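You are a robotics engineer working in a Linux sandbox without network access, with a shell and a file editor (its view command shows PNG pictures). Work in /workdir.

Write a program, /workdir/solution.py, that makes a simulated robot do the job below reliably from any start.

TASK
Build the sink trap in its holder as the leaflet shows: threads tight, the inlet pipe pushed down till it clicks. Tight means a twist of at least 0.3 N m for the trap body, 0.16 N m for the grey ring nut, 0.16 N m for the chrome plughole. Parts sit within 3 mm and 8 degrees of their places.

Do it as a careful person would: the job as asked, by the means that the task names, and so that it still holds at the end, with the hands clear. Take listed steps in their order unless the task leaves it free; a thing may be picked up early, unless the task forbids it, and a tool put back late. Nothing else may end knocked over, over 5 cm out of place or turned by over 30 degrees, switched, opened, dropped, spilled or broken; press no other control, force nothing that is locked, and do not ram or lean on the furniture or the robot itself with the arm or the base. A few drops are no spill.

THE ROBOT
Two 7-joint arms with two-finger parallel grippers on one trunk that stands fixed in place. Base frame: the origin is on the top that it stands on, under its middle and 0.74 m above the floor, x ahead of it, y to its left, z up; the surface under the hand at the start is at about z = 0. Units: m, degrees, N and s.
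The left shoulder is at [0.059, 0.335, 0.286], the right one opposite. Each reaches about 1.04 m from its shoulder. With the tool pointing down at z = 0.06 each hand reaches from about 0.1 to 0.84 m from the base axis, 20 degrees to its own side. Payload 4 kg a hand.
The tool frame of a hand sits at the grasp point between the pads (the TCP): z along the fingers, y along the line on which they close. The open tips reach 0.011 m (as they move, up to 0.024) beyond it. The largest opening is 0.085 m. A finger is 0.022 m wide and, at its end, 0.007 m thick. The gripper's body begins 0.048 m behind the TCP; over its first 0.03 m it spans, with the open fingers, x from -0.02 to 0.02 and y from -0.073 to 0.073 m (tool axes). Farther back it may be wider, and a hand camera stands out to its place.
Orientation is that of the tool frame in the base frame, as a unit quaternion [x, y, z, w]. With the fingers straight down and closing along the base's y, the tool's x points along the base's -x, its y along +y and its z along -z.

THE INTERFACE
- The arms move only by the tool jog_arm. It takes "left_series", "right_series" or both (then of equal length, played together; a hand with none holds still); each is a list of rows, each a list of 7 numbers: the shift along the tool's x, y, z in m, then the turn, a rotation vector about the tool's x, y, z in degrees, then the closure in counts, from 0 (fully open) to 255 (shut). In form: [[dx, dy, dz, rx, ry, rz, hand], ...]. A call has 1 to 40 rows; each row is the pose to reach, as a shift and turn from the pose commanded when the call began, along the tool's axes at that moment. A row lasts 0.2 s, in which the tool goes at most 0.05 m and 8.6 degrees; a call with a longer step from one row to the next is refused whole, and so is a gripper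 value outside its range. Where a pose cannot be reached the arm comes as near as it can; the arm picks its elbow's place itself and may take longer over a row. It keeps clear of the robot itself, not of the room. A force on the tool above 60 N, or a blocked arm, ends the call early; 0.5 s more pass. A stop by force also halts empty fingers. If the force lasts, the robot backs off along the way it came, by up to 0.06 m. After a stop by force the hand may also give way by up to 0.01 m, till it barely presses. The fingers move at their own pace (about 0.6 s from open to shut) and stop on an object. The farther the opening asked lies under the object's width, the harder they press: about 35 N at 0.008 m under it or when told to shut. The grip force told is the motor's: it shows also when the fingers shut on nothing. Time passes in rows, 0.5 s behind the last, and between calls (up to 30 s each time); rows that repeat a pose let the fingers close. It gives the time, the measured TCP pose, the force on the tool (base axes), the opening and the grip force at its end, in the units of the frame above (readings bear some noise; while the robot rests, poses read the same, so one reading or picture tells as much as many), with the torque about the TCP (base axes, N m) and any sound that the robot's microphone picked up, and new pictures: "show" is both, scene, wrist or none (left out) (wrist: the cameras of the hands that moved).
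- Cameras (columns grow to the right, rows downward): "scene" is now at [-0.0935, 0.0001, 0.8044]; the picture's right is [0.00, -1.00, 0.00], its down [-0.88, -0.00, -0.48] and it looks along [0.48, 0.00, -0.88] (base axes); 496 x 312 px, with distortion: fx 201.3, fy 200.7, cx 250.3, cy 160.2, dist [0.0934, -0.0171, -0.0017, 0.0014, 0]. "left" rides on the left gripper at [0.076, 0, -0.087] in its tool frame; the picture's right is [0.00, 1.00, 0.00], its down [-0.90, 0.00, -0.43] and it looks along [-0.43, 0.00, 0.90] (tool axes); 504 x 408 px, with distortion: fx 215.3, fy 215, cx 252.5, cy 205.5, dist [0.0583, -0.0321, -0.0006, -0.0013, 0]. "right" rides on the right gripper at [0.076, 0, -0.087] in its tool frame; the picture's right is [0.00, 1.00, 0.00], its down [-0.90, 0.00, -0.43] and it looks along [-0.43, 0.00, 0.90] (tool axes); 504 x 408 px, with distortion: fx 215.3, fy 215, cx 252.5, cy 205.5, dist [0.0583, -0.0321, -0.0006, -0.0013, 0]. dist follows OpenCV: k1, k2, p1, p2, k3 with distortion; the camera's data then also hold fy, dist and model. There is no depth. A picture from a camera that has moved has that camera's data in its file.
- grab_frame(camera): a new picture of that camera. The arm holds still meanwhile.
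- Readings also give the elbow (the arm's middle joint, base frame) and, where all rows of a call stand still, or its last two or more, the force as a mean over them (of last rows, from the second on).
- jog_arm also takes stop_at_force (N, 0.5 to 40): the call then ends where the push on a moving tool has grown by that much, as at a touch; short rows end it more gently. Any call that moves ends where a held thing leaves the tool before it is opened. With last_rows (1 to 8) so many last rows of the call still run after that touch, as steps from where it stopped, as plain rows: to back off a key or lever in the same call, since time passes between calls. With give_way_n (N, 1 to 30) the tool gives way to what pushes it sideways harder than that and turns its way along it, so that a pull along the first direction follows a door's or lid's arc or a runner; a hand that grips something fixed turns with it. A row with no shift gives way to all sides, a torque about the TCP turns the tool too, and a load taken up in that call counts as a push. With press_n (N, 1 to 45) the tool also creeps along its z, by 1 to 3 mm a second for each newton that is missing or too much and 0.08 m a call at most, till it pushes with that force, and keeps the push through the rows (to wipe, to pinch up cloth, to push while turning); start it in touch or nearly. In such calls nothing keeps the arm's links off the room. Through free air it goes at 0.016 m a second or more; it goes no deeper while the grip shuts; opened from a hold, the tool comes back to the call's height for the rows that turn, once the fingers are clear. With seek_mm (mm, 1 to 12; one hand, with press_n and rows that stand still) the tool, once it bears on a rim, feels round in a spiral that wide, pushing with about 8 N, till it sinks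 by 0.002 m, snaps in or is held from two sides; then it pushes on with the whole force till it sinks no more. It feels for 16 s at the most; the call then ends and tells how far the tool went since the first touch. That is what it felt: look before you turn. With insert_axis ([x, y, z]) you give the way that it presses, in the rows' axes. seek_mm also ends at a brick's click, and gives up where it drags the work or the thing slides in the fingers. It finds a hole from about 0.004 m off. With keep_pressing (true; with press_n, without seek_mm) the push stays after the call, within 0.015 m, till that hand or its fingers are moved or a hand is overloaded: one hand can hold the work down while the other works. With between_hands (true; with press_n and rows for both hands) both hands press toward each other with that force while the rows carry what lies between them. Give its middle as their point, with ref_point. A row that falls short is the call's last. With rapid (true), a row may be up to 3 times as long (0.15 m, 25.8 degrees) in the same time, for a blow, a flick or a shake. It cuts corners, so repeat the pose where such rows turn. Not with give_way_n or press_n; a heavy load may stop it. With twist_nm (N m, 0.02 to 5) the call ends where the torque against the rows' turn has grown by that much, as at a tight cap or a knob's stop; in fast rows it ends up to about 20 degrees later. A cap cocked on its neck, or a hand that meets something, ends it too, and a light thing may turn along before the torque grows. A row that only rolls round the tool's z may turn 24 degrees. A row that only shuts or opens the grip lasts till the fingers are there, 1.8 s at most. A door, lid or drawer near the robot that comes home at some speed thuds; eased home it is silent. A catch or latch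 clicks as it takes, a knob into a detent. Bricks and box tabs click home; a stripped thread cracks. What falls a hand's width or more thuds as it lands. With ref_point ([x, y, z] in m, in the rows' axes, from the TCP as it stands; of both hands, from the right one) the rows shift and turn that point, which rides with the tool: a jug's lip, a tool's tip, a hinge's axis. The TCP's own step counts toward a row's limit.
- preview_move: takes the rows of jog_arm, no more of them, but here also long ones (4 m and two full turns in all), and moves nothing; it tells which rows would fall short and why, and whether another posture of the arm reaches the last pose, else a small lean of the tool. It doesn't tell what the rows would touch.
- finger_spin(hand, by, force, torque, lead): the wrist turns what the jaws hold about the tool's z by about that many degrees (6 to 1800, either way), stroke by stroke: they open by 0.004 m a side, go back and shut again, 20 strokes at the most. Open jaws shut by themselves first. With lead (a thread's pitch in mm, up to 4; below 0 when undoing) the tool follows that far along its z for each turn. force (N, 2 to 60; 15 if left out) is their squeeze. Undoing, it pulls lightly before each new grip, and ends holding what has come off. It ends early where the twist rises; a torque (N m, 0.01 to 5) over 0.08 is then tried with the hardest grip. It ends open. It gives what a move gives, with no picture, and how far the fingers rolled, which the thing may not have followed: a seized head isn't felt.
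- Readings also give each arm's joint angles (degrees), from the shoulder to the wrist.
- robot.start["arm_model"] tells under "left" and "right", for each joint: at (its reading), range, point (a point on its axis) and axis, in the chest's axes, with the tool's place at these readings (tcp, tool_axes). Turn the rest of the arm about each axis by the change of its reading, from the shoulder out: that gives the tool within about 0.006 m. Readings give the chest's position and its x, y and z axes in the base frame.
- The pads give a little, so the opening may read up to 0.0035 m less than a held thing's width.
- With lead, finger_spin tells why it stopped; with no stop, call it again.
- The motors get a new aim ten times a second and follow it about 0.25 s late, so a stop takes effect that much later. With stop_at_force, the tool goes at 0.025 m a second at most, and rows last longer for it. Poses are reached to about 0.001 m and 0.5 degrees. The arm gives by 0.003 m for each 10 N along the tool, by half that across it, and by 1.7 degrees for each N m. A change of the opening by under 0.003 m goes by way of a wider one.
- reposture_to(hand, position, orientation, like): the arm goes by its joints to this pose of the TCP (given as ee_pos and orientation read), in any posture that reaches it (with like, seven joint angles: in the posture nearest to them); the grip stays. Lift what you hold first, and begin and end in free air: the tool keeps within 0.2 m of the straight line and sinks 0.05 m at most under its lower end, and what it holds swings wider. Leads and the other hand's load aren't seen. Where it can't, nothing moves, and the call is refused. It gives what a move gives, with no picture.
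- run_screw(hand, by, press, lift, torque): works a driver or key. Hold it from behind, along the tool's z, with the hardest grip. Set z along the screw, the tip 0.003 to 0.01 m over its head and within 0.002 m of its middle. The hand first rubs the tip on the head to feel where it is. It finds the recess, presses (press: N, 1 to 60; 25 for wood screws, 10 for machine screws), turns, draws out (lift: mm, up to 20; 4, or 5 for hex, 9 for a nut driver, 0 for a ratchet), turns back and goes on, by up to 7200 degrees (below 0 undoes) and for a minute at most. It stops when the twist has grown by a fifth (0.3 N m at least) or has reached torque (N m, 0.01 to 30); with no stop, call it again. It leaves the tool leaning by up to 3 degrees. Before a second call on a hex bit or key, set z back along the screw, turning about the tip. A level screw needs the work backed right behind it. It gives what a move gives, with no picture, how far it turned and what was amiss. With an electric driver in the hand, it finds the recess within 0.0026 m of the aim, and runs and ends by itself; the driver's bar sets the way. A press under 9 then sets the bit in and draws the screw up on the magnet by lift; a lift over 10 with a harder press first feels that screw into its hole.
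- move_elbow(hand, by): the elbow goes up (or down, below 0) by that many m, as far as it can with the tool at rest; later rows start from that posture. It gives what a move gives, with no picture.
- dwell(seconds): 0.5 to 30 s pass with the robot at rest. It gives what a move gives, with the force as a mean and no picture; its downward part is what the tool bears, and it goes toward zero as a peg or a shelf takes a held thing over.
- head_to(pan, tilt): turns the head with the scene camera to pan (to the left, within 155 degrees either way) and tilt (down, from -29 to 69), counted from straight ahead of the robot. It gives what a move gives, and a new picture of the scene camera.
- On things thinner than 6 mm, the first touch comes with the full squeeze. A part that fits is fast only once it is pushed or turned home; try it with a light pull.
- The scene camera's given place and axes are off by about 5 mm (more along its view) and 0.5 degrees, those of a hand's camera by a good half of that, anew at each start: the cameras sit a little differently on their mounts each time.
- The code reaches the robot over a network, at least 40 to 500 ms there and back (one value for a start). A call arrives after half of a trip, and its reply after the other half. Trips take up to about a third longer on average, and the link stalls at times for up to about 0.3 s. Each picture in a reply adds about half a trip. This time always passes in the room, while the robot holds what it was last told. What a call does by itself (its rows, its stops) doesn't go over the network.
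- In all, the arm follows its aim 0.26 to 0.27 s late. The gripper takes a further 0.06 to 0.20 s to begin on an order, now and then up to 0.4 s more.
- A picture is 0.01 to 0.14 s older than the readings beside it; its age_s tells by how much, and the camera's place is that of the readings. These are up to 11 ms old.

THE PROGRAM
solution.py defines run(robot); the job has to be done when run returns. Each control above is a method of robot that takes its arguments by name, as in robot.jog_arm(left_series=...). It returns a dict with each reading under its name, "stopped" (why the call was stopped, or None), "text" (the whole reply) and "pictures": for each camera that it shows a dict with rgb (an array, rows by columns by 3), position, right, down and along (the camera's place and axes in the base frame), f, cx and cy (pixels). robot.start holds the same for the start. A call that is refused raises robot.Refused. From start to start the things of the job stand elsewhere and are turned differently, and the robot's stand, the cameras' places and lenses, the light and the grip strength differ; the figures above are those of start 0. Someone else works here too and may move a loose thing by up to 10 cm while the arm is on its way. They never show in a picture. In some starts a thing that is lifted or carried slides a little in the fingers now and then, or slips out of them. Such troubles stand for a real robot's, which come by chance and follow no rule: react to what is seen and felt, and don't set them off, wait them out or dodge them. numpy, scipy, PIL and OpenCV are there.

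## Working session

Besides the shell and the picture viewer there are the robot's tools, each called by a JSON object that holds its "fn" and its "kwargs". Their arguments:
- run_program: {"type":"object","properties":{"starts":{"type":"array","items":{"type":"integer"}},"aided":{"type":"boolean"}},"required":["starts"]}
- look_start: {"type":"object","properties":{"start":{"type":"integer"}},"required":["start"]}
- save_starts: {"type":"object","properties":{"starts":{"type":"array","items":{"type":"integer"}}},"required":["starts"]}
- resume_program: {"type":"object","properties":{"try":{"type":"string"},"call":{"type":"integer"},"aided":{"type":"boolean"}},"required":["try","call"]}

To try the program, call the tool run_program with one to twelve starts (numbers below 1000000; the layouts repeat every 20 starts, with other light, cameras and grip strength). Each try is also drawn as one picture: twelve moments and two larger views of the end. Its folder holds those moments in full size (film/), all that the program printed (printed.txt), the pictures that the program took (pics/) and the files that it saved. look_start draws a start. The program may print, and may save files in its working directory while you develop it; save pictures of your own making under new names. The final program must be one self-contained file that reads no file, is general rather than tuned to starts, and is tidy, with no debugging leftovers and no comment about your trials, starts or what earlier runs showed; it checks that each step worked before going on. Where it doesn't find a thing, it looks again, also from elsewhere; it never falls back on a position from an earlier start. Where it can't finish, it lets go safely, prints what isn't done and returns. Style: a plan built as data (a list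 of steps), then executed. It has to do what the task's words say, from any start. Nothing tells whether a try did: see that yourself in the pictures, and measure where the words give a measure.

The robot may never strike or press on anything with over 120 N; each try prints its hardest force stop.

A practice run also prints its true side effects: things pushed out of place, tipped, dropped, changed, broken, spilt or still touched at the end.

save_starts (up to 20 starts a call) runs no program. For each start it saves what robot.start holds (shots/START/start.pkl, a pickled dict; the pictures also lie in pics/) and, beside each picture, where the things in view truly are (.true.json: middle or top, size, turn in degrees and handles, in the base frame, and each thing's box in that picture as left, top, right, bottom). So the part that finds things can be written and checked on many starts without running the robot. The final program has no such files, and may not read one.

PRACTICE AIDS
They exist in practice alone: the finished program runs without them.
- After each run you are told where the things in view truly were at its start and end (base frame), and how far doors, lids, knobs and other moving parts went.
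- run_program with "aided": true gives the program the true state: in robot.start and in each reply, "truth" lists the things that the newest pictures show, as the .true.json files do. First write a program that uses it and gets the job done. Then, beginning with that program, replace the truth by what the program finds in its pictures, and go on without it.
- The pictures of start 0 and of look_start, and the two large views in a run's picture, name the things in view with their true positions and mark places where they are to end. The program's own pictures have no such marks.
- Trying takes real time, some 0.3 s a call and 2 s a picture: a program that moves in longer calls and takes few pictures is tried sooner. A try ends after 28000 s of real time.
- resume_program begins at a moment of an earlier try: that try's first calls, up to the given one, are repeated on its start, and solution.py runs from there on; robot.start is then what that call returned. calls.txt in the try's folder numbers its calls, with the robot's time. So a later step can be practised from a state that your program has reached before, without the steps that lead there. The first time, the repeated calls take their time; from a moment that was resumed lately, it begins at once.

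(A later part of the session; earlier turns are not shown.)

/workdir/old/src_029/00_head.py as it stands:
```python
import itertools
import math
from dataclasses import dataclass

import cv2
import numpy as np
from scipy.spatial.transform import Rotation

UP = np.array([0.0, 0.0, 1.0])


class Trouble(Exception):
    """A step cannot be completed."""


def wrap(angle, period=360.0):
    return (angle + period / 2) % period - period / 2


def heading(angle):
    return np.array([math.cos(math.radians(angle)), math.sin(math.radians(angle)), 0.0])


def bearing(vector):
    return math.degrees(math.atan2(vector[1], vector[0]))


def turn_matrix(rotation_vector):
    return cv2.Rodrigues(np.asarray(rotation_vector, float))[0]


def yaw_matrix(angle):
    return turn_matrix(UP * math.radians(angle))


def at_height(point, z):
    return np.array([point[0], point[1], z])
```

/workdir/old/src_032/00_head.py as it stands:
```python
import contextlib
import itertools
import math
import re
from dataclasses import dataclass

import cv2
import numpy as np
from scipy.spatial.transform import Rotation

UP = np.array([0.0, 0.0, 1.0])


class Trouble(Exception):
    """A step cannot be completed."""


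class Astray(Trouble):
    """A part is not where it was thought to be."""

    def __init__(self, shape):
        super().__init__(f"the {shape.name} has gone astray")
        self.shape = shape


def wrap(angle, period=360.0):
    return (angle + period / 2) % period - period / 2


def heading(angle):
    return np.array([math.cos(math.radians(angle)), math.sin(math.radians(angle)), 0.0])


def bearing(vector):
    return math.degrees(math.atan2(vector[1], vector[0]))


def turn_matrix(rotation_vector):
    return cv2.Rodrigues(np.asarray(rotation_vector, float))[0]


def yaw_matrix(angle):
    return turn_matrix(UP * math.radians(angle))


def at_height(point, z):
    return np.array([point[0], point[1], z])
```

View /workdir/pics/show.png

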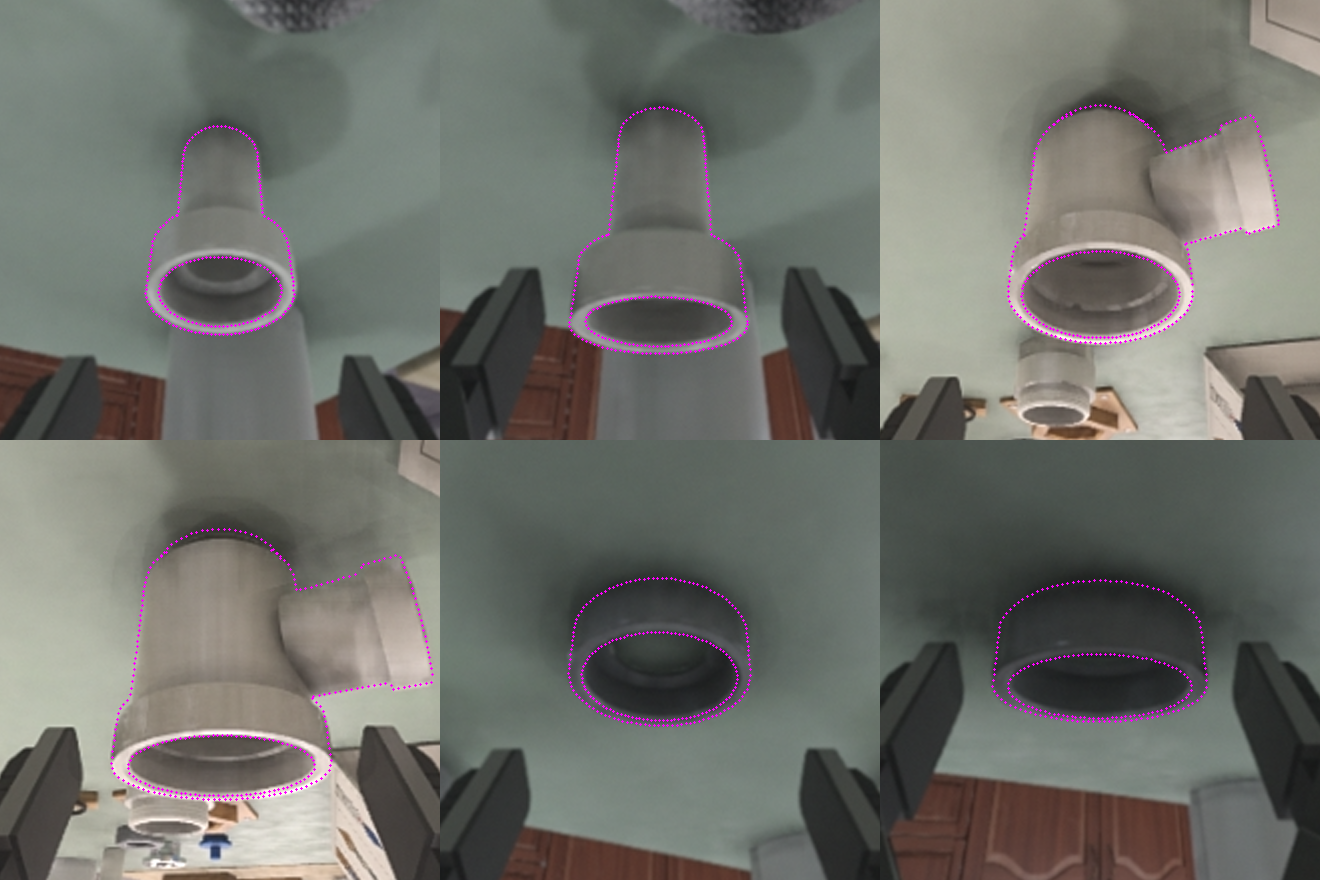

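```bash
cd /workdir && ls && wc -l src/*.py && cat build.sh && cat src/00_head.py src/05_shapes.py
```

```text
__pycache__
build.sh
dev
old
pics
runs
shots
solution.py
src
start0
tab.py
   47 src/00_head.py
  127 src/05_shapes.py
  338 src/10_vision.py
  210 src/20_motion.py
   64 src/25_table.py
  677 src/30_job.py
 1463 total
#!/bin/bash
# build.sh [dev]
cd /workdir
if [ "$1" = dev ]; then cat src/*.py dev/wrap.py > solution.py; else cat src/*.py > solution.py; fi
python3 -m py_compile solution.py && wc -l solution.py
import contextlib
import itertools
import math
import re
from dataclasses import dataclass, replace

import cv2
import numpy as np
from scipy.spatial.transform import Rotation

UP = np.array([0.0, 0.0, 1.0])


class Trouble(Exception):
    """A step cannot be completed."""


class Astray(Trouble):
    """A part is not where it was thought to be."""

    def __init__(self, shape):
        super().__init__(f"the {shape.name} has gone astray")
        self.shape = shape


def wrap(angle, period=360.0):
    return (angle + period / 2) % period - period / 2


def heading(angle):
    return np.array([math.cos(math.radians(angle)), math.sin(math.radians(angle)), 0.0])


def bearing(vector):
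    return math.degrees(math.atan2(vector[1], vector[0]))


def turn_matrix(rotation_vector):
    return cv2.Rodrigues(np.asarray(rotation_vector, float))[0]


def yaw_matrix(angle):
    return turn_matrix(UP * math.radians(angle))


def at_height(point, z):
    return np.array([point[0], point[1], z])


# ---------------------------------------------------------------- shapes


def circle(radius, z, corners=36):
    angles = np.arange(corners) * 2 * np.pi / corners
    return np.c_[radius * np.cos(angles), radius * np.sin(angles), np.full(corners, z)]


def turned(*profile):
    """The convex piece through circles given as (radius, height)."""
    return np.vstack([circle(radius, z) for radius, z in profile])


def bore(*profile):
    """The opening that is seen through circles given as (radius, height)."""
    return tuple(circle(radius, z) for radius, z in profile)


def block(low, high):
    return np.array([[x, y, z] for x in (low[0], high[0]) for y in (low[1], high[1]) for z in (low[2], high[2])])


def spout(*profile):
    """A turned piece along x, at the height of the trap body's outlet."""
    return turned(*profile)[:, [2, 0, 1]] + [0, 0, 0.035]


@dataclass(frozen=True, eq=False, repr=False)
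class Shape:
    """A thing as the cameras see it, standing on its foot at the origin."""
    name: str
    paint: str
    pieces: tuple  # convex pieces that make up its outline
    marks: tuple = ()  # round edges seen from above: its opening, screw heads
    under: tuple = ()  # those seen from below
    period: float = 0.0  # it looks the same after a turn by this angle; 0 for a round thing

    @property
    def points(self):
        return np.vstack(self.pieces)

    @property
    def height(self):
        return self.points[:, 2].max()

    @property
    def pivot(self):
        return 0.7 * self.height

    @property
    def radius(self):
        """Of its round pieces."""
        return max(piece[:, 0].max() for piece in self.pieces if np.allclose(piece[:, :2].mean(axis=0), 0))


HOLDER = Shape("holder", "wood", (block((-0.0546, -0.0616, 0), (0.0546, 0.0616, 0.006)),),
               marks=tuple((circle(0.0033, 0.007) + [x, y, 0],) for x in (-0.045, 0.045) for y in (-0.052, 0.052)), period=180)
REST = Shape("ring's rest", "wood", (block((-0.038, -0.012, 0), (0.038, 0.012, 0.010)),), period=180)
BOTTOM = Shape("trap bottom", "white",
               (np.vstack([circle(0.0284, 0, 6), circle(0.0288, 0.016, 6)]),
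                turned((0.028, 0.015), (0.029, 0.017), (0.0291, 0.038)),
                turned((0.0252, 0.038), (0.0252, 0.0505), (0.0233, 0.0524))),
               marks=(bore((0.0214, 0.052)),), period=60)
RING = Shape("black sealing ring", "black", (turned((0.0292, 0.0005), (0.0299, 0.002), (0.0292, 0.0037)),),
             marks=(bore((0.026, 0.001), (0.0258, 0.003)),), under=(bore((0.026, 0.001), (0.0258, 0.003)),))
BODY = Shape("trap body", "white",
             (turned((0.0298, 0), (0.03, 0.013)), turned((0.0271, 0.013), (0.0271, 0.0645)),
              turned((0.0241, 0.064), (0.024, 0.07), (0.0236, 0.072)),
              spout((0.016, 0.02), (0.016, 0.048)), spout((0.0182, 0.0485), (0.018, 0.0583))),
             marks=(bore((0.0209, 0.0716)),), under=(bore((0.0255, 0)),), period=360)
SEAL = Shape("red seal", "red", (turned((0.0195, 0), (0.0201, 0.005), (0.0201, 0.0107)),),
             marks=(bore((0.0173, 0.0106), (0.0176, 0)),), under=(bore((0.0173, 0.0106), (0.0176, 0)),))
NUT = Shape("grey ring nut", "grey", (turned((0.0285, 0), (0.029, 0.016), (0.0275, 0.018)),),
            marks=(bore((0.0178, 0.0176), (0.0167, 0.016)),), under=(bore((0.0245, 0)),))
PIPE = Shape("inlet pipe", "white",
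             (turned((0.0158, 0), (0.0165, 0.05)), turned((0.02, 0.05), (0.0244, 0.0533), (0.0246, 0.0722))),
             marks=(bore((0.0205, 0.071)),), under=(bore((0.0135, 0)),))
PLUGHOLE = Shape("chrome plughole", "chrome",
                 (turned((0.018, 0), (0.019, 0.02)), turned((0.029, 0.02), (0.0288, 0.025), (0.028, 0.0274))),
                 marks=(bore((0.017, 0.0263)),), under=(bore((0.017, 0)),))
STOPPER = Shape("blue stopper", "blue",
                (turned((0.0145, 0), (0.016, 0.009)), turned((0.0203, 0.009), (0.021, 0.012)),
                 turned((0.007, 0.012), (0.0067, 0.027))))
PARTS = (BOTTOM, RING, BODY, SEAL, NUT, PIPE, PLUGHOLE, STOPPER)


@dataclass
class Pose:
    """Where a thing's foot is, and how the thing is turned."""
    foot: np.ndarray
    axes: np.ndarray
    score: float = 0.0

    @property
    def yaw(self):
        return bearing(self.axes[:, 0])

    @property
    def tilt(self):
        return math.degrees(math.acos(np.clip(self.axes[2, 2], -1, 1)))

    def apply(self, points):
        return points @ self.axes.T + self.foot

    def carrying(self, other):
        """The pose of something whose pose is given in this one's frame."""
        return Pose(self.apply(other.foot), self.axes @ other.axes, other.score)

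    def inverse(self):
        return Pose(-self.foot @ self.axes, self.axes.T)

    def nudged(self, change, pivot):
        """Shifted, and turned about a point on its axis at the height of the pivot."""
        axes = turn_matrix(change[3:]) @ self.axes
        return Pose(self.foot + change[:3] + pivot * (self.axes - axes)[:, 2], axes)


def upright(foot, yaw=0.0):
    return Pose(np.array(foot, float), yaw_matrix(yaw))


def fallen(shape, place, tilt, spin):
    """The pose of a thing that is tilted over a place, which its lowest point is level with."""
    axes = turn_matrix([0, math.radians(tilt), 0]) @ yaw_matrix(spin)
    return Pose(at_height(place - axes[:, 2] * shape.pivot, place[2] - (shape.points @ axes[2]).min()), axes)
```

```bash
cd /workdir && cat src/10_vision.py
```

```text
# ---------------------------------------------------------------- seeing

MOUNT_PLAY = np.array([0.003, 0.003, 0.005, 0.005, 0.005, 0.005])
ON_TABLE = np.array([0.01, 0.01, 0.0, 0.0, 0.0, 0.2])
LEANING = np.array([0.003, 0.003, 0.003, 0.1, 0.1, 0.1])
WORK_AREA = np.array([[-0.1, -0.56], [0.62, 0.5]])


def ramp(values, zero, one):
    return np.clip((values - zero) / (one - zero), 0, 1)


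def sample(image, pixels):
    """The image's values at an array of pixel places."""
    flat = pixels.reshape(-1, 2).astype(np.float32)
    padded = np.vstack([flat, np.zeros((-len(flat) % 1024, 2), np.float32)]).reshape(-1, 1024, 2)
    values = cv2.remap(image, padded, None, cv2.INTER_LINEAR)
    return values.reshape(-1, *image.shape[2:])[:len(flat)].reshape(*pixels.shape[:-1], *image.shape[2:])


def hand_pieces(gap):
    """Convex pieces of the gripper in the tool frame."""
    half, tip = gap / 2, tip_length(gap)
    pieces = [block((-0.02, -0.04, -0.07), (0.022, 0.04, -0.05))]
    for side in (1, -1):
        pad = block((-0.012, half, tip - 0.04), (0.012, half + 0.009, tip + 0.001))
        knuckle = block((-0.016, half + 0.002, tip - 0.045), (0.016, half + 0.026, tip - 0.036))
        root = block((-0.02, 0.008, -0.072), (0.02, 0.075, -0.068))
        pieces += [pad * [1, side, 1], np.vstack([knuckle, root]) * [1, side, 1]]
    return pieces


class View:
    """One picture: where points appear in it, and what colour it shows there."""

    def __init__(self, picture, mount=None, hand=()):
        self.origin = np.array(picture["position"], float)
        self.axes = np.array([picture["right"], picture["down"], picture["along"]], float)
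        self.focus = np.array([picture["f"], picture.get("fy", picture["f"])])
        self.centre = np.array([picture["cx"], picture["cy"]])
        self.lens = picture.get("dist", [0.0] * 5)
        self.mount = np.zeros(6) if mount is None else mount
        rgb = cv2.GaussianBlur(picture["rgb"].astype(np.float32), (0, 0), 0.6)
        self.clear = np.zeros(rgb.shape[:2], np.float32)
        self.clear[2:-2, 2:-2] = 1
        self.hide(hand)
        self.read_colours(rgb)

    def hide(self, pieces):
        for piece in pieces:
            cv2.fillConvexPoly(self.clear, cv2.convexHull(self.project(piece).round().astype(np.int32)), 0)

    def read_colours(self, rgb):
        """Colours are judged against the green mat, which takes out light and colour cast."""
        red, green, blue = np.moveaxis(np.log(rgb + 6), 2, 0)
        tones = np.dstack([(red + green + blue) / 3, green - (red + blue) / 2, red - blue])
        seen = tones[::3, ::3][self.clear[::3, ::3] > 0]
        seen = seen[(np.abs(seen[:, 2]) < 0.35) & (seen[:, 0] > np.percentile(seen[:, 0], 15))]
        mat = np.median(seen[seen[:, 1] > np.percentile(seen[:, 1], 85) - 0.03], axis=0)
        light, greenness, warmth = np.moveaxis(tones - mat, 2, 0)
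        foreign = ramp(greenness, -0.02, -0.065)
        neutral = foreign * ramp(np.abs(warmth), 0.4, 0.25) * ramp(greenness, -0.3, -0.2)
        self.paints = {
            "mat": (1 - foreign) * ramp(np.abs(warmth), 0.3, 0.15),
            "white": neutral, "grey": neutral, "chrome": neutral,
            "red": ramp(greenness, -0.1, -0.27) * ramp(warmth, 0.1, 0.3),
            "blue": ramp(warmth, -0.25, -0.8),
            "black": ramp(light, -0.3, -0.8) * ramp(np.abs(warmth), 0.7, 0.4),
            "wood": ramp(warmth, 0.2, 0.45) * ramp(greenness, -0.25, -0.15),
        }
        self.light = light
        level = math.exp(mat[0])
        self.contrast = np.dstack([rgb.mean(axis=2), 2.5 * (rgb[..., 1] - (rgb[..., 0] + rgb[..., 2]) / 2),
                                   0.8 * (rgb[..., 0] - rgb[..., 2])]).astype(np.float32) / level

    def project(self, points, mount=None):
        mount = self.mount if mount is None else mount
        local = (points - self.origin) @ self.axes.T @ turn_matrix(mount[3:]) - mount[:3]
        x, y = np.moveaxis(np.clip(local[..., :2] / np.maximum(local[..., 2:], 1e-3), -1.6, 1.6), -1, 0)
        k1, k2, p1, p2 = self.lens[:4]
        square = x * x + y * y
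        swell = 1 + np.minimum(square, 2.5) * (k1 + k2 * np.minimum(square, 2.5))
        bent = np.stack([x * swell + 2 * p1 * x * y + p2 * (square + 2 * x * x),
                         y * swell + p1 * (square + 2 * y * y) + 2 * p2 * x * y], axis=-1)
        return bent * self.focus + self.centre

    def pixel_size(self, point):
        return max(0.02, (point - self.origin) @ self.axes[2]) / self.focus[0]


def depth_inside(pixels, corners):
    """How far pixels lie inside a convex polygon; negative outside."""
    edges = np.roll(corners, -1, axis=0) - corners
    edges = edges / np.maximum(np.linalg.norm(edges, axis=1), 1e-6)[:, None]
    offsets = pixels[:, None] - corners
    return (edges[:, 0] * offsets[..., 1] - edges[:, 1] * offsets[..., 0]).min(axis=1)


def border(pieces, pose, view, hole=False):
    """Points and outward normals along the border of what convex pieces cover in the picture,
    or of the hole that is seen through all of them."""
    flats = [view.project(pose.apply(piece)).astype(np.float32) for piece in pieces]
    orders = [cv2.convexHull(flat, returnPoints=False)[:, 0] for flat in flats]
    spacing = max(2.0, max(np.ptp(flat, axis=0).max() for flat in flats) / 40)
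    points, normals = [], []
    for piece, flat, order in zip(pieces, flats, orders):
        loop = np.r_[order, order[0]]
        sides = np.diff(flat[loop], axis=0)
        lengths = np.maximum(np.linalg.norm(sides, axis=1), 1e-6)
        ends = np.r_[0, np.cumsum(lengths)]
        along = np.arange(spacing / 2, ends[-1], spacing)
        side = np.searchsorted(ends, along) - 1
        share = ((along - ends[side]) / lengths[side])[:, None]
        here = piece[loop[side]] * (1 - share) + piece[loop[side + 1]] * share
        outward = sides[side][:, ::-1] * [1, -1] / lengths[side, None]
        pixels = view.project(pose.apply(here)) + (0 if hole else outward)
        shown = np.ones(len(here), bool)
        for other, other_order in zip(flats, orders):
            if other is not flat:
                shown &= (depth_inside(pixels, other[other_order]) > 0) == hole
        points.append(here[shown])
        normals.append(-outward[shown] if hole else outward[shown])
    return np.vstack(points), np.vstack(normals)


def outline(shape, pose, view):
    """Points on a thing's visible edges in its own frame, their outward normals in the picture,
    and which of them belong to marks."""
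    eye = pose.inverse().apply(view.origin)[2]
    marks = shape.marks if eye > shape.height + 0.01 else shape.under if eye < -0.01 else ()
    borders = [border(shape.pieces, pose, view)] + [border(mark, pose, view, hole=True) for mark in marks]
    points, normals = (np.vstack(column) for column in zip(*borders))
    return points, normals, np.arange(len(points)) >= len(borders[0][0])


def find_edges(view, pixels, normals, spread, paint=None):
    """How far along each normal the likeliest edge lies, and how distinct it is (0 to 1).

    With paint, only edges where that paint ends count.
    """
    steps = np.arange(-math.ceil(2.5 * spread) - 1.5, math.ceil(2.5 * spread) + 1.6, 0.5)
    places = pixels[:, None] + normals[:, None] * steps[:, None]
    if paint:
        profile = sample(view.paints[paint], places)
        slope = 0.3 * np.maximum(profile[:, :-2] - profile[:, 2:], 0) + 1e-6
    else:
        profile = sample(view.contrast, places)
        slope = np.linalg.norm(profile[:, 2:] - profile[:, :-2], axis=2)
    slope = slope * (sample(view.clear, places)[:, 1:-1] > 0.99)
    steps = steps[1:-1]
    before, middle, after = slope[:, :-2], slope[:, 1:-1], slope[:, 2:]
    peaks = (middle >= before) & (middle > after) & (before > 0) & (after > 0)
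    merit = peaks * np.sqrt(np.minimum(middle, 0.15)) * np.exp(-0.5 * (steps[1:-1] / spread) ** 2)
    best = np.arange(len(pixels)), merit.argmax(axis=1)
    bend = np.minimum(before[best] - 2 * middle[best] + after[best], -1e-9)
    offsets = steps[1:-1][best[1]] + 0.25 * np.clip((before[best] - after[best]) / bend, -1, 1)
    return offsets, peaks[best] * ramp(middle[best], 0.015, 0.06)


def shows_yaw(shape, pose):
    return shape.period > 0 or 15 < pose.tilt < 165


def refine(shape, pose, views, freedom, spreads=(3, 2, 1.5, 1, 1), mount=None):
    """Moves a pose until the thing's edges lie on the edges in the views.

    freedom: how far each of the three shifts and three turns may plausibly go (0 holds it).
    With mount, the views' common camera mount is adjusted too, in place.
    The score is the share of the outline that has an edge under it.
    """
    scale = np.r_[freedom[:5], freedom[5] * shows_yaw(shape, pose), MOUNT_PLAY * (mount is not None)]
    moved = np.zeros(12)
    for spread in spreads:
        rows, misses, weights, seen = [], [], [], 0
        for view in views:
            points, normals, _ = outline(shape, pose, view)
            pixels = view.project(pose.apply(points))
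            seen += sample(view.clear, pixels).sum()
            offsets, strength = find_edges(view, pixels, normals, spread, shape.paint if spread > 2 else None)
            slopes = np.zeros((len(points), 12))
            for index in np.flatnonzero(scale):
                change = np.eye(12)[index] * scale[index] * 0.01
                shifted = view.project(pose.nudged(change[:6], shape.pivot).apply(points), view.mount + change[6:])
                slopes[:, index] = np.sum((shifted - pixels) * normals, axis=1) * 100
            rows.append(slopes)
            misses.append(offsets)
            weights.append(strength)
        rows, misses, weights = np.vstack(rows), np.concatenate(misses), np.concatenate(weights)
        step = np.zeros(12)
        for tolerance in (spread, 0.7 * spread, 0.5 * spread, 0.5 * spread):
            trust = weights / (1 + ((misses - rows @ step) / tolerance) ** 2) ** 2
            step = np.linalg.solve(rows.T @ (rows * trust[:, None]) + np.eye(12), rows.T @ (trust * misses) - moved)
        moved += step
        pose = pose.nudged((step * scale)[:6], shape.pivot)
        if mount is not None:
            mount += (step * scale)[6:]
    pose.score = float(np.sum(weights * (np.abs(misses - rows @ step) < 1.0)) / max(seen, 20))
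    return pose


def floor_grid(area, cell):
    return np.dstack(np.meshgrid(*(np.arange(low, high, cell) for low, high in area.T), [0.0], indexing="ij"))


def likely_places(shape, views, area, level, count):
    """Places where the views show a patch of a thing's paint as wide as the thing's top."""
    points = np.vstack([piece for piece in shape.pieces if np.allclose(piece[:, :2].mean(axis=0), 0)])
    points = points[points[:, 2] > 0.35 * shape.height]
    radii = np.linalg.norm(points[:, :2], axis=1)
    radius, height = min(radii.max(), 0.055), points[radii > radii.max() - 1e-4, 2].max()
    cell, margin = (0.008, 0.028) if shape is HOLDER else (0.0035, 0.008)
    reach = math.ceil((radius + margin) / cell) * cell
    distance = np.linalg.norm(floor_grid(np.array([[-reach] * 2, [reach + 1e-6] * 2]), cell), axis=2)
    inside = (distance < radius) & (distance > radius - (0.004 if shape is RING else margin))
    outside = (distance > radius + 0.002) & (distance < radius + margin)
    kernels = [(ring / ring.sum()).astype(np.float32) for ring in (inside, outside)]
    grid = floor_grid(area + [[-reach], [reach]], cell) + UP * (level + height)
    total, weight = np.zeros(grid.shape[:2]), np.full(grid.shape[:2], 0.05)
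    for view in views:
        pixels = view.project(grid)
        clear = sample(view.clear, pixels)
        both = np.dstack([clear, sample(view.paints[shape.paint], pixels) * clear])
        inner, outer = (cv2.filter2D(both, -1, kernel) for kernel in kernels)
        usable = np.minimum(inner[..., 0], outer[..., 0]) > 0.5
        total += usable * (inner[..., 1] / (inner[..., 0] + 1e-3) - outer[..., 1] / (outer[..., 0] + 1e-3))
        weight += usable
    merit = (total / weight).astype(np.float32)
    merit[np.any((grid[..., :2] < area[0]) | (grid[..., :2] > area[1]), axis=2)] = 0
    peaks = np.argwhere((merit == cv2.dilate(merit, np.ones((11, 11)))) & (merit > 0.12))
    return [at_height(grid[i, j], level) for i, j in sorted(peaks, key=lambda peak: -merit[tuple(peak)])[:count]]


def paint_match(shape, pose, views, shifts=np.zeros((1, 3)), alone=True):
    """For each shift of the pose, how well the thing's paint fills its outline and, if it stands alone, ends there."""
    total, weight = np.zeros(len(shifts)), np.full(len(shifts), 0.1)
    for view in views:
        points, normals, marks = outline(shape, pose, view)
        pixels = view.project(pose.apply(points[~marks]))
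        moves = view.project(pose.foot + shifts) - view.project(pose.foot)
        depth = normals[~marks] * max(1.0, 0.002 / view.pixel_size(pose.foot))
        inner, outer = pixels - depth + moves[:, None], pixels + depth + moves[:, None]
        clear = sample(view.clear, inner) * sample(view.clear, outer)
        paint = view.paints[shape.paint]
        total += np.mean(clear * (sample(paint, inner) - alone * sample(paint, outer)), axis=1)
        weight += clear.mean(axis=1)
    return total / weight


def rated(shape, pose, views):
    """A refined pose, scored by both its edges and its paint."""
    edges = 1.0 if shape is HOLDER else pose.score
    return Pose(pose.foot, pose.axes, edges * math.sqrt(max(0.0, paint_match(shape, pose, views)[0])))


def fit_resting(shape, pose, views, reach, turn):
    """The best pose of a thing within reach and turn of a pose on the table."""
    views = [view for view in views if sample(view.clear, view.project(pose.apply(circle(0.02, shape.pivot, 8)))).sum() > 2]
    if not views:
        return Pose(pose.foot, pose.axes)
    step = min(15.0 if turn > 90 else 7.5, turn / 4)
    for turns, span in ((np.arange(-turn, turn, step or 1), reach), (np.linspace(-step, step, 9) * 0.7, reach / 4)):
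        shifts = floor_grid(np.array([[-span] * 2, [span + 1e-6] * 2]), span / 4).reshape(-1, 3)
        trials = [pose.nudged(np.r_[np.zeros(5), angle], shape.pivot) for angle in (np.radians(turns) if turn else [0.0])]
        merits = np.array([paint_match(shape, trial, views, shifts) for trial in trials])
        best, shift = np.unravel_index(merits.argmax(), merits.shape)
        pose = Pose(trials[best].foot + shifts[shift], trials[best].axes)
        if merits.max() < 0.2:
            return pose
    return rated(shape, refine(shape, pose, views, ON_TABLE, (2.5, 1.5, 1, 1)), views)


def edge_match(shape, pose, views, changes, width):
    """For each change of the pose, how much contrast lies across the thing's outline (up to 1)."""
    pivot = pose.apply(UP * shape.pivot)
    turns = Rotation.from_rotvec(changes[:, 3:]).as_matrix()
    total, weight = np.zeros(len(changes)), np.full(len(changes), 1.0)
    for view in views:
        points, normals, _ = outline(shape, pose, view)
        pixels = view.project((pose.apply(points) - pivot) @ turns.transpose(0, 2, 1) + pivot + changes[:, None, :3])
        inner, outer = pixels - width * normals, pixels + width * normals
        clear = sample(view.clear, inner) * sample(view.clear, outer)
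        contrast = np.linalg.norm(sample(view.contrast, inner) - sample(view.contrast, outer), axis=2)
        total += np.sum(clear * np.sqrt(ramp(contrast, 0.02, 0.3)), axis=1)
        weight += clear.sum(axis=1)
    return total / weight


def fit_freely(shape, pose, views, freedom):
    """The best pose of a thing that is probably at this pose, but may be off by a few times the freedom."""
    near = refine(shape, pose, views, freedom, (2, 2, 1.5, 1, 1))
    dice = np.random.default_rng(0)
    freedom = freedom * [1, 1, 1, 1, 1, shows_yaw(shape, pose)]
    changes = np.zeros((1, 6))
    for spread, width, keep in ((2.5, 3.0, 40), (0.7, 2.0, 20), (0.3, 1.2, 20)):
        changes = np.repeat(changes, 2000 // len(changes), axis=0) + dice.normal(size=(2000, 6)) * freedom * spread
        changes = changes[edge_match(shape, pose, views, changes, width).argsort()[::-1][:keep]]
    far = refine(shape, pose.nudged(changes[0], shape.pivot), views, freedom, (2, 2, 1.5, 1, 1))
    return far if far.score > near.score + 0.05 else near


def fit_fallen(shape, place, views, tilts):
    """For each tilt, the best pose of a part near a place."""
    ways = ((0, 0), (93, 79), (93, -79), (180, 0)) if shape is BODY else [(tilt, 0) for tilt in tilts]
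    return [fit_resting(shape, fallen(shape, place, tilt, spin), views, 0.02, 180 if tilt % 180 else shape.period / 2)
            for tilt, spin in ways if tilt < 90 or shape is not RING]


def find_fallen(shape, views, area):
    """Places where a part may have come to rest in any way, the likeliest first."""
    poses = [max(fit_fallen(shape, place, views, (0, 20, 60, 90, 135, 180)), key=lambda pose: pose.score)
             for place in likely_places(shape, views, area, 0.0, 6)]
    print("   fallen", shape.name, [(pose.foot.round(2), round(pose.tilt), round(pose.score, 2)) for pose in poses])
    return [at_height(pose.apply(UP * shape.pivot), 0) for pose in sorted(poses, key=lambda pose: -pose.score) if pose.score > 0.15]


def fit_anyhow(shape, place, views):
    """The best pose of a part near a place; it may stand, lie or lean on something."""
    poses = fit_fallen(shape, place, views, (0, 20, 45, 65, 90, 115, 135, 160, 180))
    leaning = [rated(shape, fit_freely(shape, pose, views, LEANING), views) for pose in poses]
    best = max(leaning, key=lambda pose: pose.score)
    print("   anyhow", shape.name, round(poses[0].score, 2), [(round(pose.tilt), round(pose.score, 2)) for pose in leaning])
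    return poses[0] if poses[0].score > best.score - 0.04 * (best.tilt < 10) else best


def find_things(shapes, views, area=WORK_AREA, taken=(), count=8):
    """Shares out the free places that show something among the things sought, the best matches first."""
    matches = [(shape, fit_resting(shape, upright(place), views, 0.008, shape.period / 2))
               for shape in shapes for level in ((0.010, 0.0) if shape is RING else (0.0,))
               for place in likely_places(shape, views, area, level, count)]
    found, taken = {}, list(taken)
    for shape, pose in sorted(matches, key=lambda match: -match[1].score):
        free = all(np.linalg.norm((pose.foot - place)[:2]) > 0.035 for place in taken)
        if pose.score > 0.35 and shape not in found and free:
            found[shape] = pose
            taken.append(pose.foot)
    return found
```

```bash
cd /workdir && cat src/20_motion.py src/25_table.py
```

```text
# ---------------------------------------------------------------- arms

FULL_GAP = 0.085
WRIST_LENGTH = 0.309
CAMERA = np.array([0.076, 0.0, -0.087])  # in the tool frame
TRAVEL_HEIGHT = 0.3
ROLL_STEP = 12.5  # degrees a row; faster rolls make the elbow swing out


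@dataclass
class Stance:
    """A pose of the tool: fingers down and turned by yaw; pitch leans their tips away from the camera."""
    position: np.ndarray
    yaw: float
    pitch: float = 0.0

    @property
    def axes(self):
        return yaw_matrix(self.yaw) @ turn_matrix([0, -math.radians(self.pitch), 0]) @ np.diag([-1.0, 1.0, -1.0])

    @property
    def wrist(self):
        return self.position - WRIST_LENGTH * self.axes[:, 2]

    def apply(self, points):
        return points @ self.axes.T + self.position

    def at(self, height):
        return Stance(at_height(self.position, height), self.yaw, self.pitch)

    def shifted(self, shift):
        return Stance(self.position + shift, self.yaw, self.pitch)


def tip_length(gap):
    """How far the finger tips reach beyond the TCP at this opening."""
    return 0.0572 * math.sqrt(1 - ((gap / 2 - 0.0056) / 0.0572) ** 2) - 0.0327


class Link:
    """The connection to the robot, with its newest readings."""

    def __init__(self, robot):
        self.robot = robot
        self.reading = dict(robot.start)
        self.latched = False  # whether a catch was last heard to take

    def call(self, control, **arguments):
        reply = getattr(self.robot, control)(**arguments)
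        self.reading.update(reply)
        for sound in re.findall("snap|click|pop", str(reply.get("heard"))):
            self.latched = sound != "pop"
        return reply


class Arm:
    def __init__(self, link, name):
        self.link, self.name = link, name
        self.side = 1 if name == "left" else -1
        self.shoulder = np.array([0.059, 0.335 * self.side, 0.286])
        self.aim, self.aim_axes = self.position, self.axes
        self.opening = FULL_GAP
        self.mount = np.zeros(6)

    def read(self, what):
        return np.array(self.link.reading[f"{self.name}_{what}"], float)

    @property
    def position(self):
        return self.read("ee_pos")

    @property
    def axes(self):
        return Rotation.from_quat(self.read("orientation")).as_matrix()

    @property
    def tool(self):
        return Pose(self.position, self.axes)

    @property
    def stance(self):
        """The commanded pose."""
        yaw = bearing(self.aim_axes[:, 1]) - 90
        return Stance(self.aim, yaw, math.degrees(math.atan2(self.aim_axes[:, 2] @ heading(yaw), -self.aim_axes[2, 2])))

    @property
    def gap(self):
        return float(self.read("finger_gap"))

    def stretch(self, stance):
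        """How near the wrist comes to the shoulder on its way down to this stance."""
        ahead, aside, above = stance.wrist - self.shoulder
        return math.hypot(ahead, aside, max(above, 0.0))

    def roll(self, stance):
        """The last joint's angle in this stance with the elbow up; positive is anticlockwise."""
        return wrap(stance.yaw + 180 - bearing(stance.wrist - self.shoulder))

    def upright_at(self, position, roll):
        return Stance(position, wrap(roll - 180 + bearing(position - self.shoulder)))

    def series(self, rows):
        closure = float(np.clip(255 * (1 - self.opening / FULL_GAP), 0, 255))
        return {f"{self.name}_series": [[float(value) for value in row] + [closure] for row in rows]}

    def jog(self, rows, **options):
        """Plays rows of shift and turn, and keeps track of the commanded pose that they count from."""
        stopped = self.link.call("jog_arm", **self.series(rows), **options)["stopped"]
        last = np.array(rows[-1], float)
        self.aim = self.aim + self.aim_axes @ last[:3]
        self.aim_axes = self.aim_axes @ turn_matrix(np.radians(last[3:]))
        shift = self.position - self.aim
        turn = Rotation.from_matrix(self.axes @ self.aim_axes.T).as_rotvec()
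        lost = stopped or np.linalg.norm(turn) > 0.025
        sure = not (lost or "press_n" in options or np.linalg.norm(shift) > 0.002)
        self.aim = self.aim + shift * (min(1.0, 0.3 + 7 * np.linalg.norm(last[:3])) if sure else 1.0)
        self.aim_axes = turn_matrix(turn * (1.0 if lost else 0.25)) @ self.aim_axes
        return stopped

    def way(self, start, end, step=0.035):
        """Stances from one to the other, curving round the shoulder and turning as the last joint allows."""
        reaches = [(stance.position - self.shoulder) * [1, 1, 0] for stance in (start, end)]
        swings, spans = [bearing(reach) for reach in reaches], np.linalg.norm(reaches, axis=1)
        allowed = self.roll(end) - self.roll(start) + swings[1] - swings[0]
        ends = np.array([[swings[0], spans[0], start.position[2], start.yaw, start.pitch],
                         [swings[1], spans[1], end.position[2],
                          start.yaw + allowed + wrap(end.yaw - start.yaw - allowed), end.pitch]])
        change = ends[1] - ends[0]
        length = np.linalg.norm(change[:3] * [math.radians(spans.max()), 1, 1])
        count = max(1, math.ceil(max(length / step, math.hypot(*change[3:]) / 7.5)))
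        return [Stance(at_height(self.shoulder + span * heading(swing), z), yaw, pitch)
                for swing, span, z, yaw, pitch in np.linspace(*ends, count + 1)[1:]]

    def rows_for(self, stances):
        return [np.r_[self.aim_axes.T @ (stance.position - self.aim),
                      Rotation.from_matrix(self.aim_axes.T @ stance.axes).as_rotvec(degrees=True)]
                for stance in stances]

    def follow(self, stances, **options):
        """Passes through the stances; gives the reason if it was stopped on the way."""
        first = self.rows_for(stances[:1])[0]
        excess = max(np.linalg.norm(first[:3]) / 0.045, np.linalg.norm(first[3:]) / 8.3)
        if excess > 1:
            self.jog(np.linspace(0, first, math.ceil(excess) + 1)[1:], **options)
        for first in range(0, len(stances), 40):
            stopped = self.jog(self.rows_for(stances[first:first + 40]), **options)
            if stopped:
                return stopped
        return None

    def move(self, stance, step=0.035, **options):
        return self.follow(self.way(self.stance, stance, step) + ([] if options else [stance]), **options)

    def swing(self, stance, lift=0.0):
        """Sets the fingers, rolls round a little higher up, and comes down to a stance close by."""
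        angle = self.roll(self.stance) - self.roll(stance)
        rolls = [[0, 0, -lift, 0, 0, part] for part in np.linspace(0, angle, math.ceil(abs(angle) / ROLL_STEP) + 1)]
        descent = self.way(Stance(self.aim + UP * lift, stance.yaw), stance, 0.012)
        return self.jog([np.zeros(6)] + rolls + self.rows_for(descent + [stance]))

    def settle(self, stance):
        """Moves to a stance and makes up for what is missing."""
        for _ in range(3):
            self.move(stance)
            if np.linalg.norm((self.aim - stance.position)[:2]) < 0.0003:
                return

    def rise(self, height):
        if self.aim[2] < height - 0.004:
            self.move(self.stance.at(height))

    def travel(self, stance):
        """Goes over everything on the table to above a stance."""
        self.rise(TRAVEL_HEIGHT)
        if self.move(stance.at(max(TRAVEL_HEIGHT, stance.position[2]))):
            raise Trouble(f"the {self.name} arm was stopped on its way")

    def can_reach(self, stance):
        rows = self.rows_for(self.way(self.stance, stance)[::2] + [stance])
        return "every row is in reach" in self.link.robot.preview_move(**self.series(rows))["text"]

    def park(self):
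        """Goes aside, into the posture with the elbow up."""
        rest = Stance(np.array([0.25, 0.62 * self.side, 0.36]), 150 * self.side)
        if np.linalg.norm(self.position - rest.position) < 0.01:
            return
        if abs(self.read("joint angles")[6] + self.side * self.roll(self.stance)) < 60:
            self.travel(rest)
        self.rise(rest.position[2])
        posture = [-self.side * bearing(rest.position - self.shoulder), 0, 0, 90, 0, 90, -self.side * self.roll(rest)]
        self.link.call("reposture_to", hand=self.name, position=[float(value) for value in rest.position],
                       orientation=[float(value) for value in Rotation.from_matrix(rest.axes).as_quat()],
                       like=[float(angle) for angle in posture])
        self.aim, self.aim_axes = self.position, self.axes

    def set_fingers(self, opening, rows=2):
        self.opening = min(opening, FULL_GAP)
        self.jog(np.zeros((rows, 6)))

    def look(self):
        picture = self.link.call("grab_frame", camera=self.name)["pictures"][self.name]
        return View(picture, self.mount, [self.tool.apply(piece) for piece in hand_pieces(self.gap)])

    def look_at_fingers(self):
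        """A view in the tool's own frame."""
        view = self.look()
        view.origin, view.axes = self.tool.inverse().apply(view.origin), view.axes @ self.axes
        return view


# ---------------------------------------------------------------- room on the table

MAP_CELL = 0.008


def posts(shape, pose):
    """Upright cylinders (x, y, radius, top) that take up the room of a thing."""
    if shape is HOLDER:
        pieces = [circle(0.024, 0.006) + [x, y, 0] for x in (-0.037, 0, 0.037) for y in (-0.044, 0, 0.044)] + [circle(0.047, 0.02)]
    elif shape is REST:
        pieces = [circle(0.013, 0.011) + [x, 0, 0] for x in np.linspace(-0.028, 0.028, 5)]
    else:
        pieces = shape.pieces
    return np.array([[*piece[:, :2].mean(axis=0), np.linalg.norm((piece - piece.mean(axis=0))[:, :2], axis=1).max(), piece[:, 2].max()]
                     for piece in map(pose.apply, pieces)])


def map_clutter(views, known):
    """Posts wherever no view shows bare mat and no known thing stands; taller the farther from bare mat."""
    grid = floor_grid(WORK_AREA + [[-0.08], [0.08]], MAP_CELL)
    bare = np.zeros(grid.shape[:2], bool)
    for view in views:
        pixels = view.project(grid)
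        bare |= sample(view.paints["mat"], pixels) * sample(view.clear, pixels) > 0.7
    for x, y, radius, top in known:
        bare |= np.hypot(grid[..., 0] - x, grid[..., 1] - y) < radius + 0.008 + 0.3 * top
    depth = cv2.distanceTransform((~bare).astype(np.uint8), cv2.DIST_L2, 3)[~bare] * MAP_CELL
    return np.c_[grid[~bare][:, :2], np.full(len(depth), MAP_CELL / 2), np.minimum(2 * depth + 0.004, 0.27)]


def beside(obstacles, place):
    """The obstacles without those that stand right under a place."""
    return obstacles[np.linalg.norm(obstacles[:, :2] - place[:2], axis=1) > 0.01]


def gaps(points, obstacles, reach=0.03):
    """How far each point is beside, and how far above, each obstacle within reach."""
    low, high = points[:, :2].min(axis=0), points[:, :2].max(axis=0)
    obstacles = obstacles[np.maximum(low - obstacles[:, :2], obstacles[:, :2] - high).max(axis=1) < obstacles[:, 2] + reach]
    return np.linalg.norm(points[:, None, :2] - obstacles[:, :2], axis=2) - obstacles[:, 2], points[:, 2:] - obstacles[:, 3]


def clearance(points, obstacles):
    return np.maximum(*gaps(points, obstacles)).min(initial=1.0)


def lift_needed(points, obstacles, margin):
    """How far points must rise to clear the table and the obstacles by a margin."""
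    apart, above = gaps(points, obstacles)
    return max(margin - points[:, 2].min(), (margin - above[apart < margin]).max(initial=0.0))


def hand_points(gap):
    """Points on the fingers, the gripper's body, the camera and the back of the wrist, in the tool frame."""
    half, tip = gap / 2, tip_length(gap)
    profile = [(0.011, half, tip), (0.011, half + 0.008, tip), (0.011, half + 0.012, tip - 0.02),
               (0.014, half + 0.024, tip - 0.038), (0.02, half + 0.03, -0.048), (0.02, 0.02, -0.048),
               (0.04, 0.03, -0.08)]
    points = [(x * across, y * side, z) for x, y, z in profile for across in (-1, 0, 1) for side in (-1, 1)]
    points += [(x, y, z) for x, z in ((0.055, -0.075), (0.1, -0.07)) for y in (-0.025, 0, 0.025)]
    return np.array(points + [(x, y, z) for x, y in ((-0.035, -0.035), (-0.05, 0), (-0.035, 0.035))
                              for z in np.linspace(-0.13, -0.34, 7)])
```

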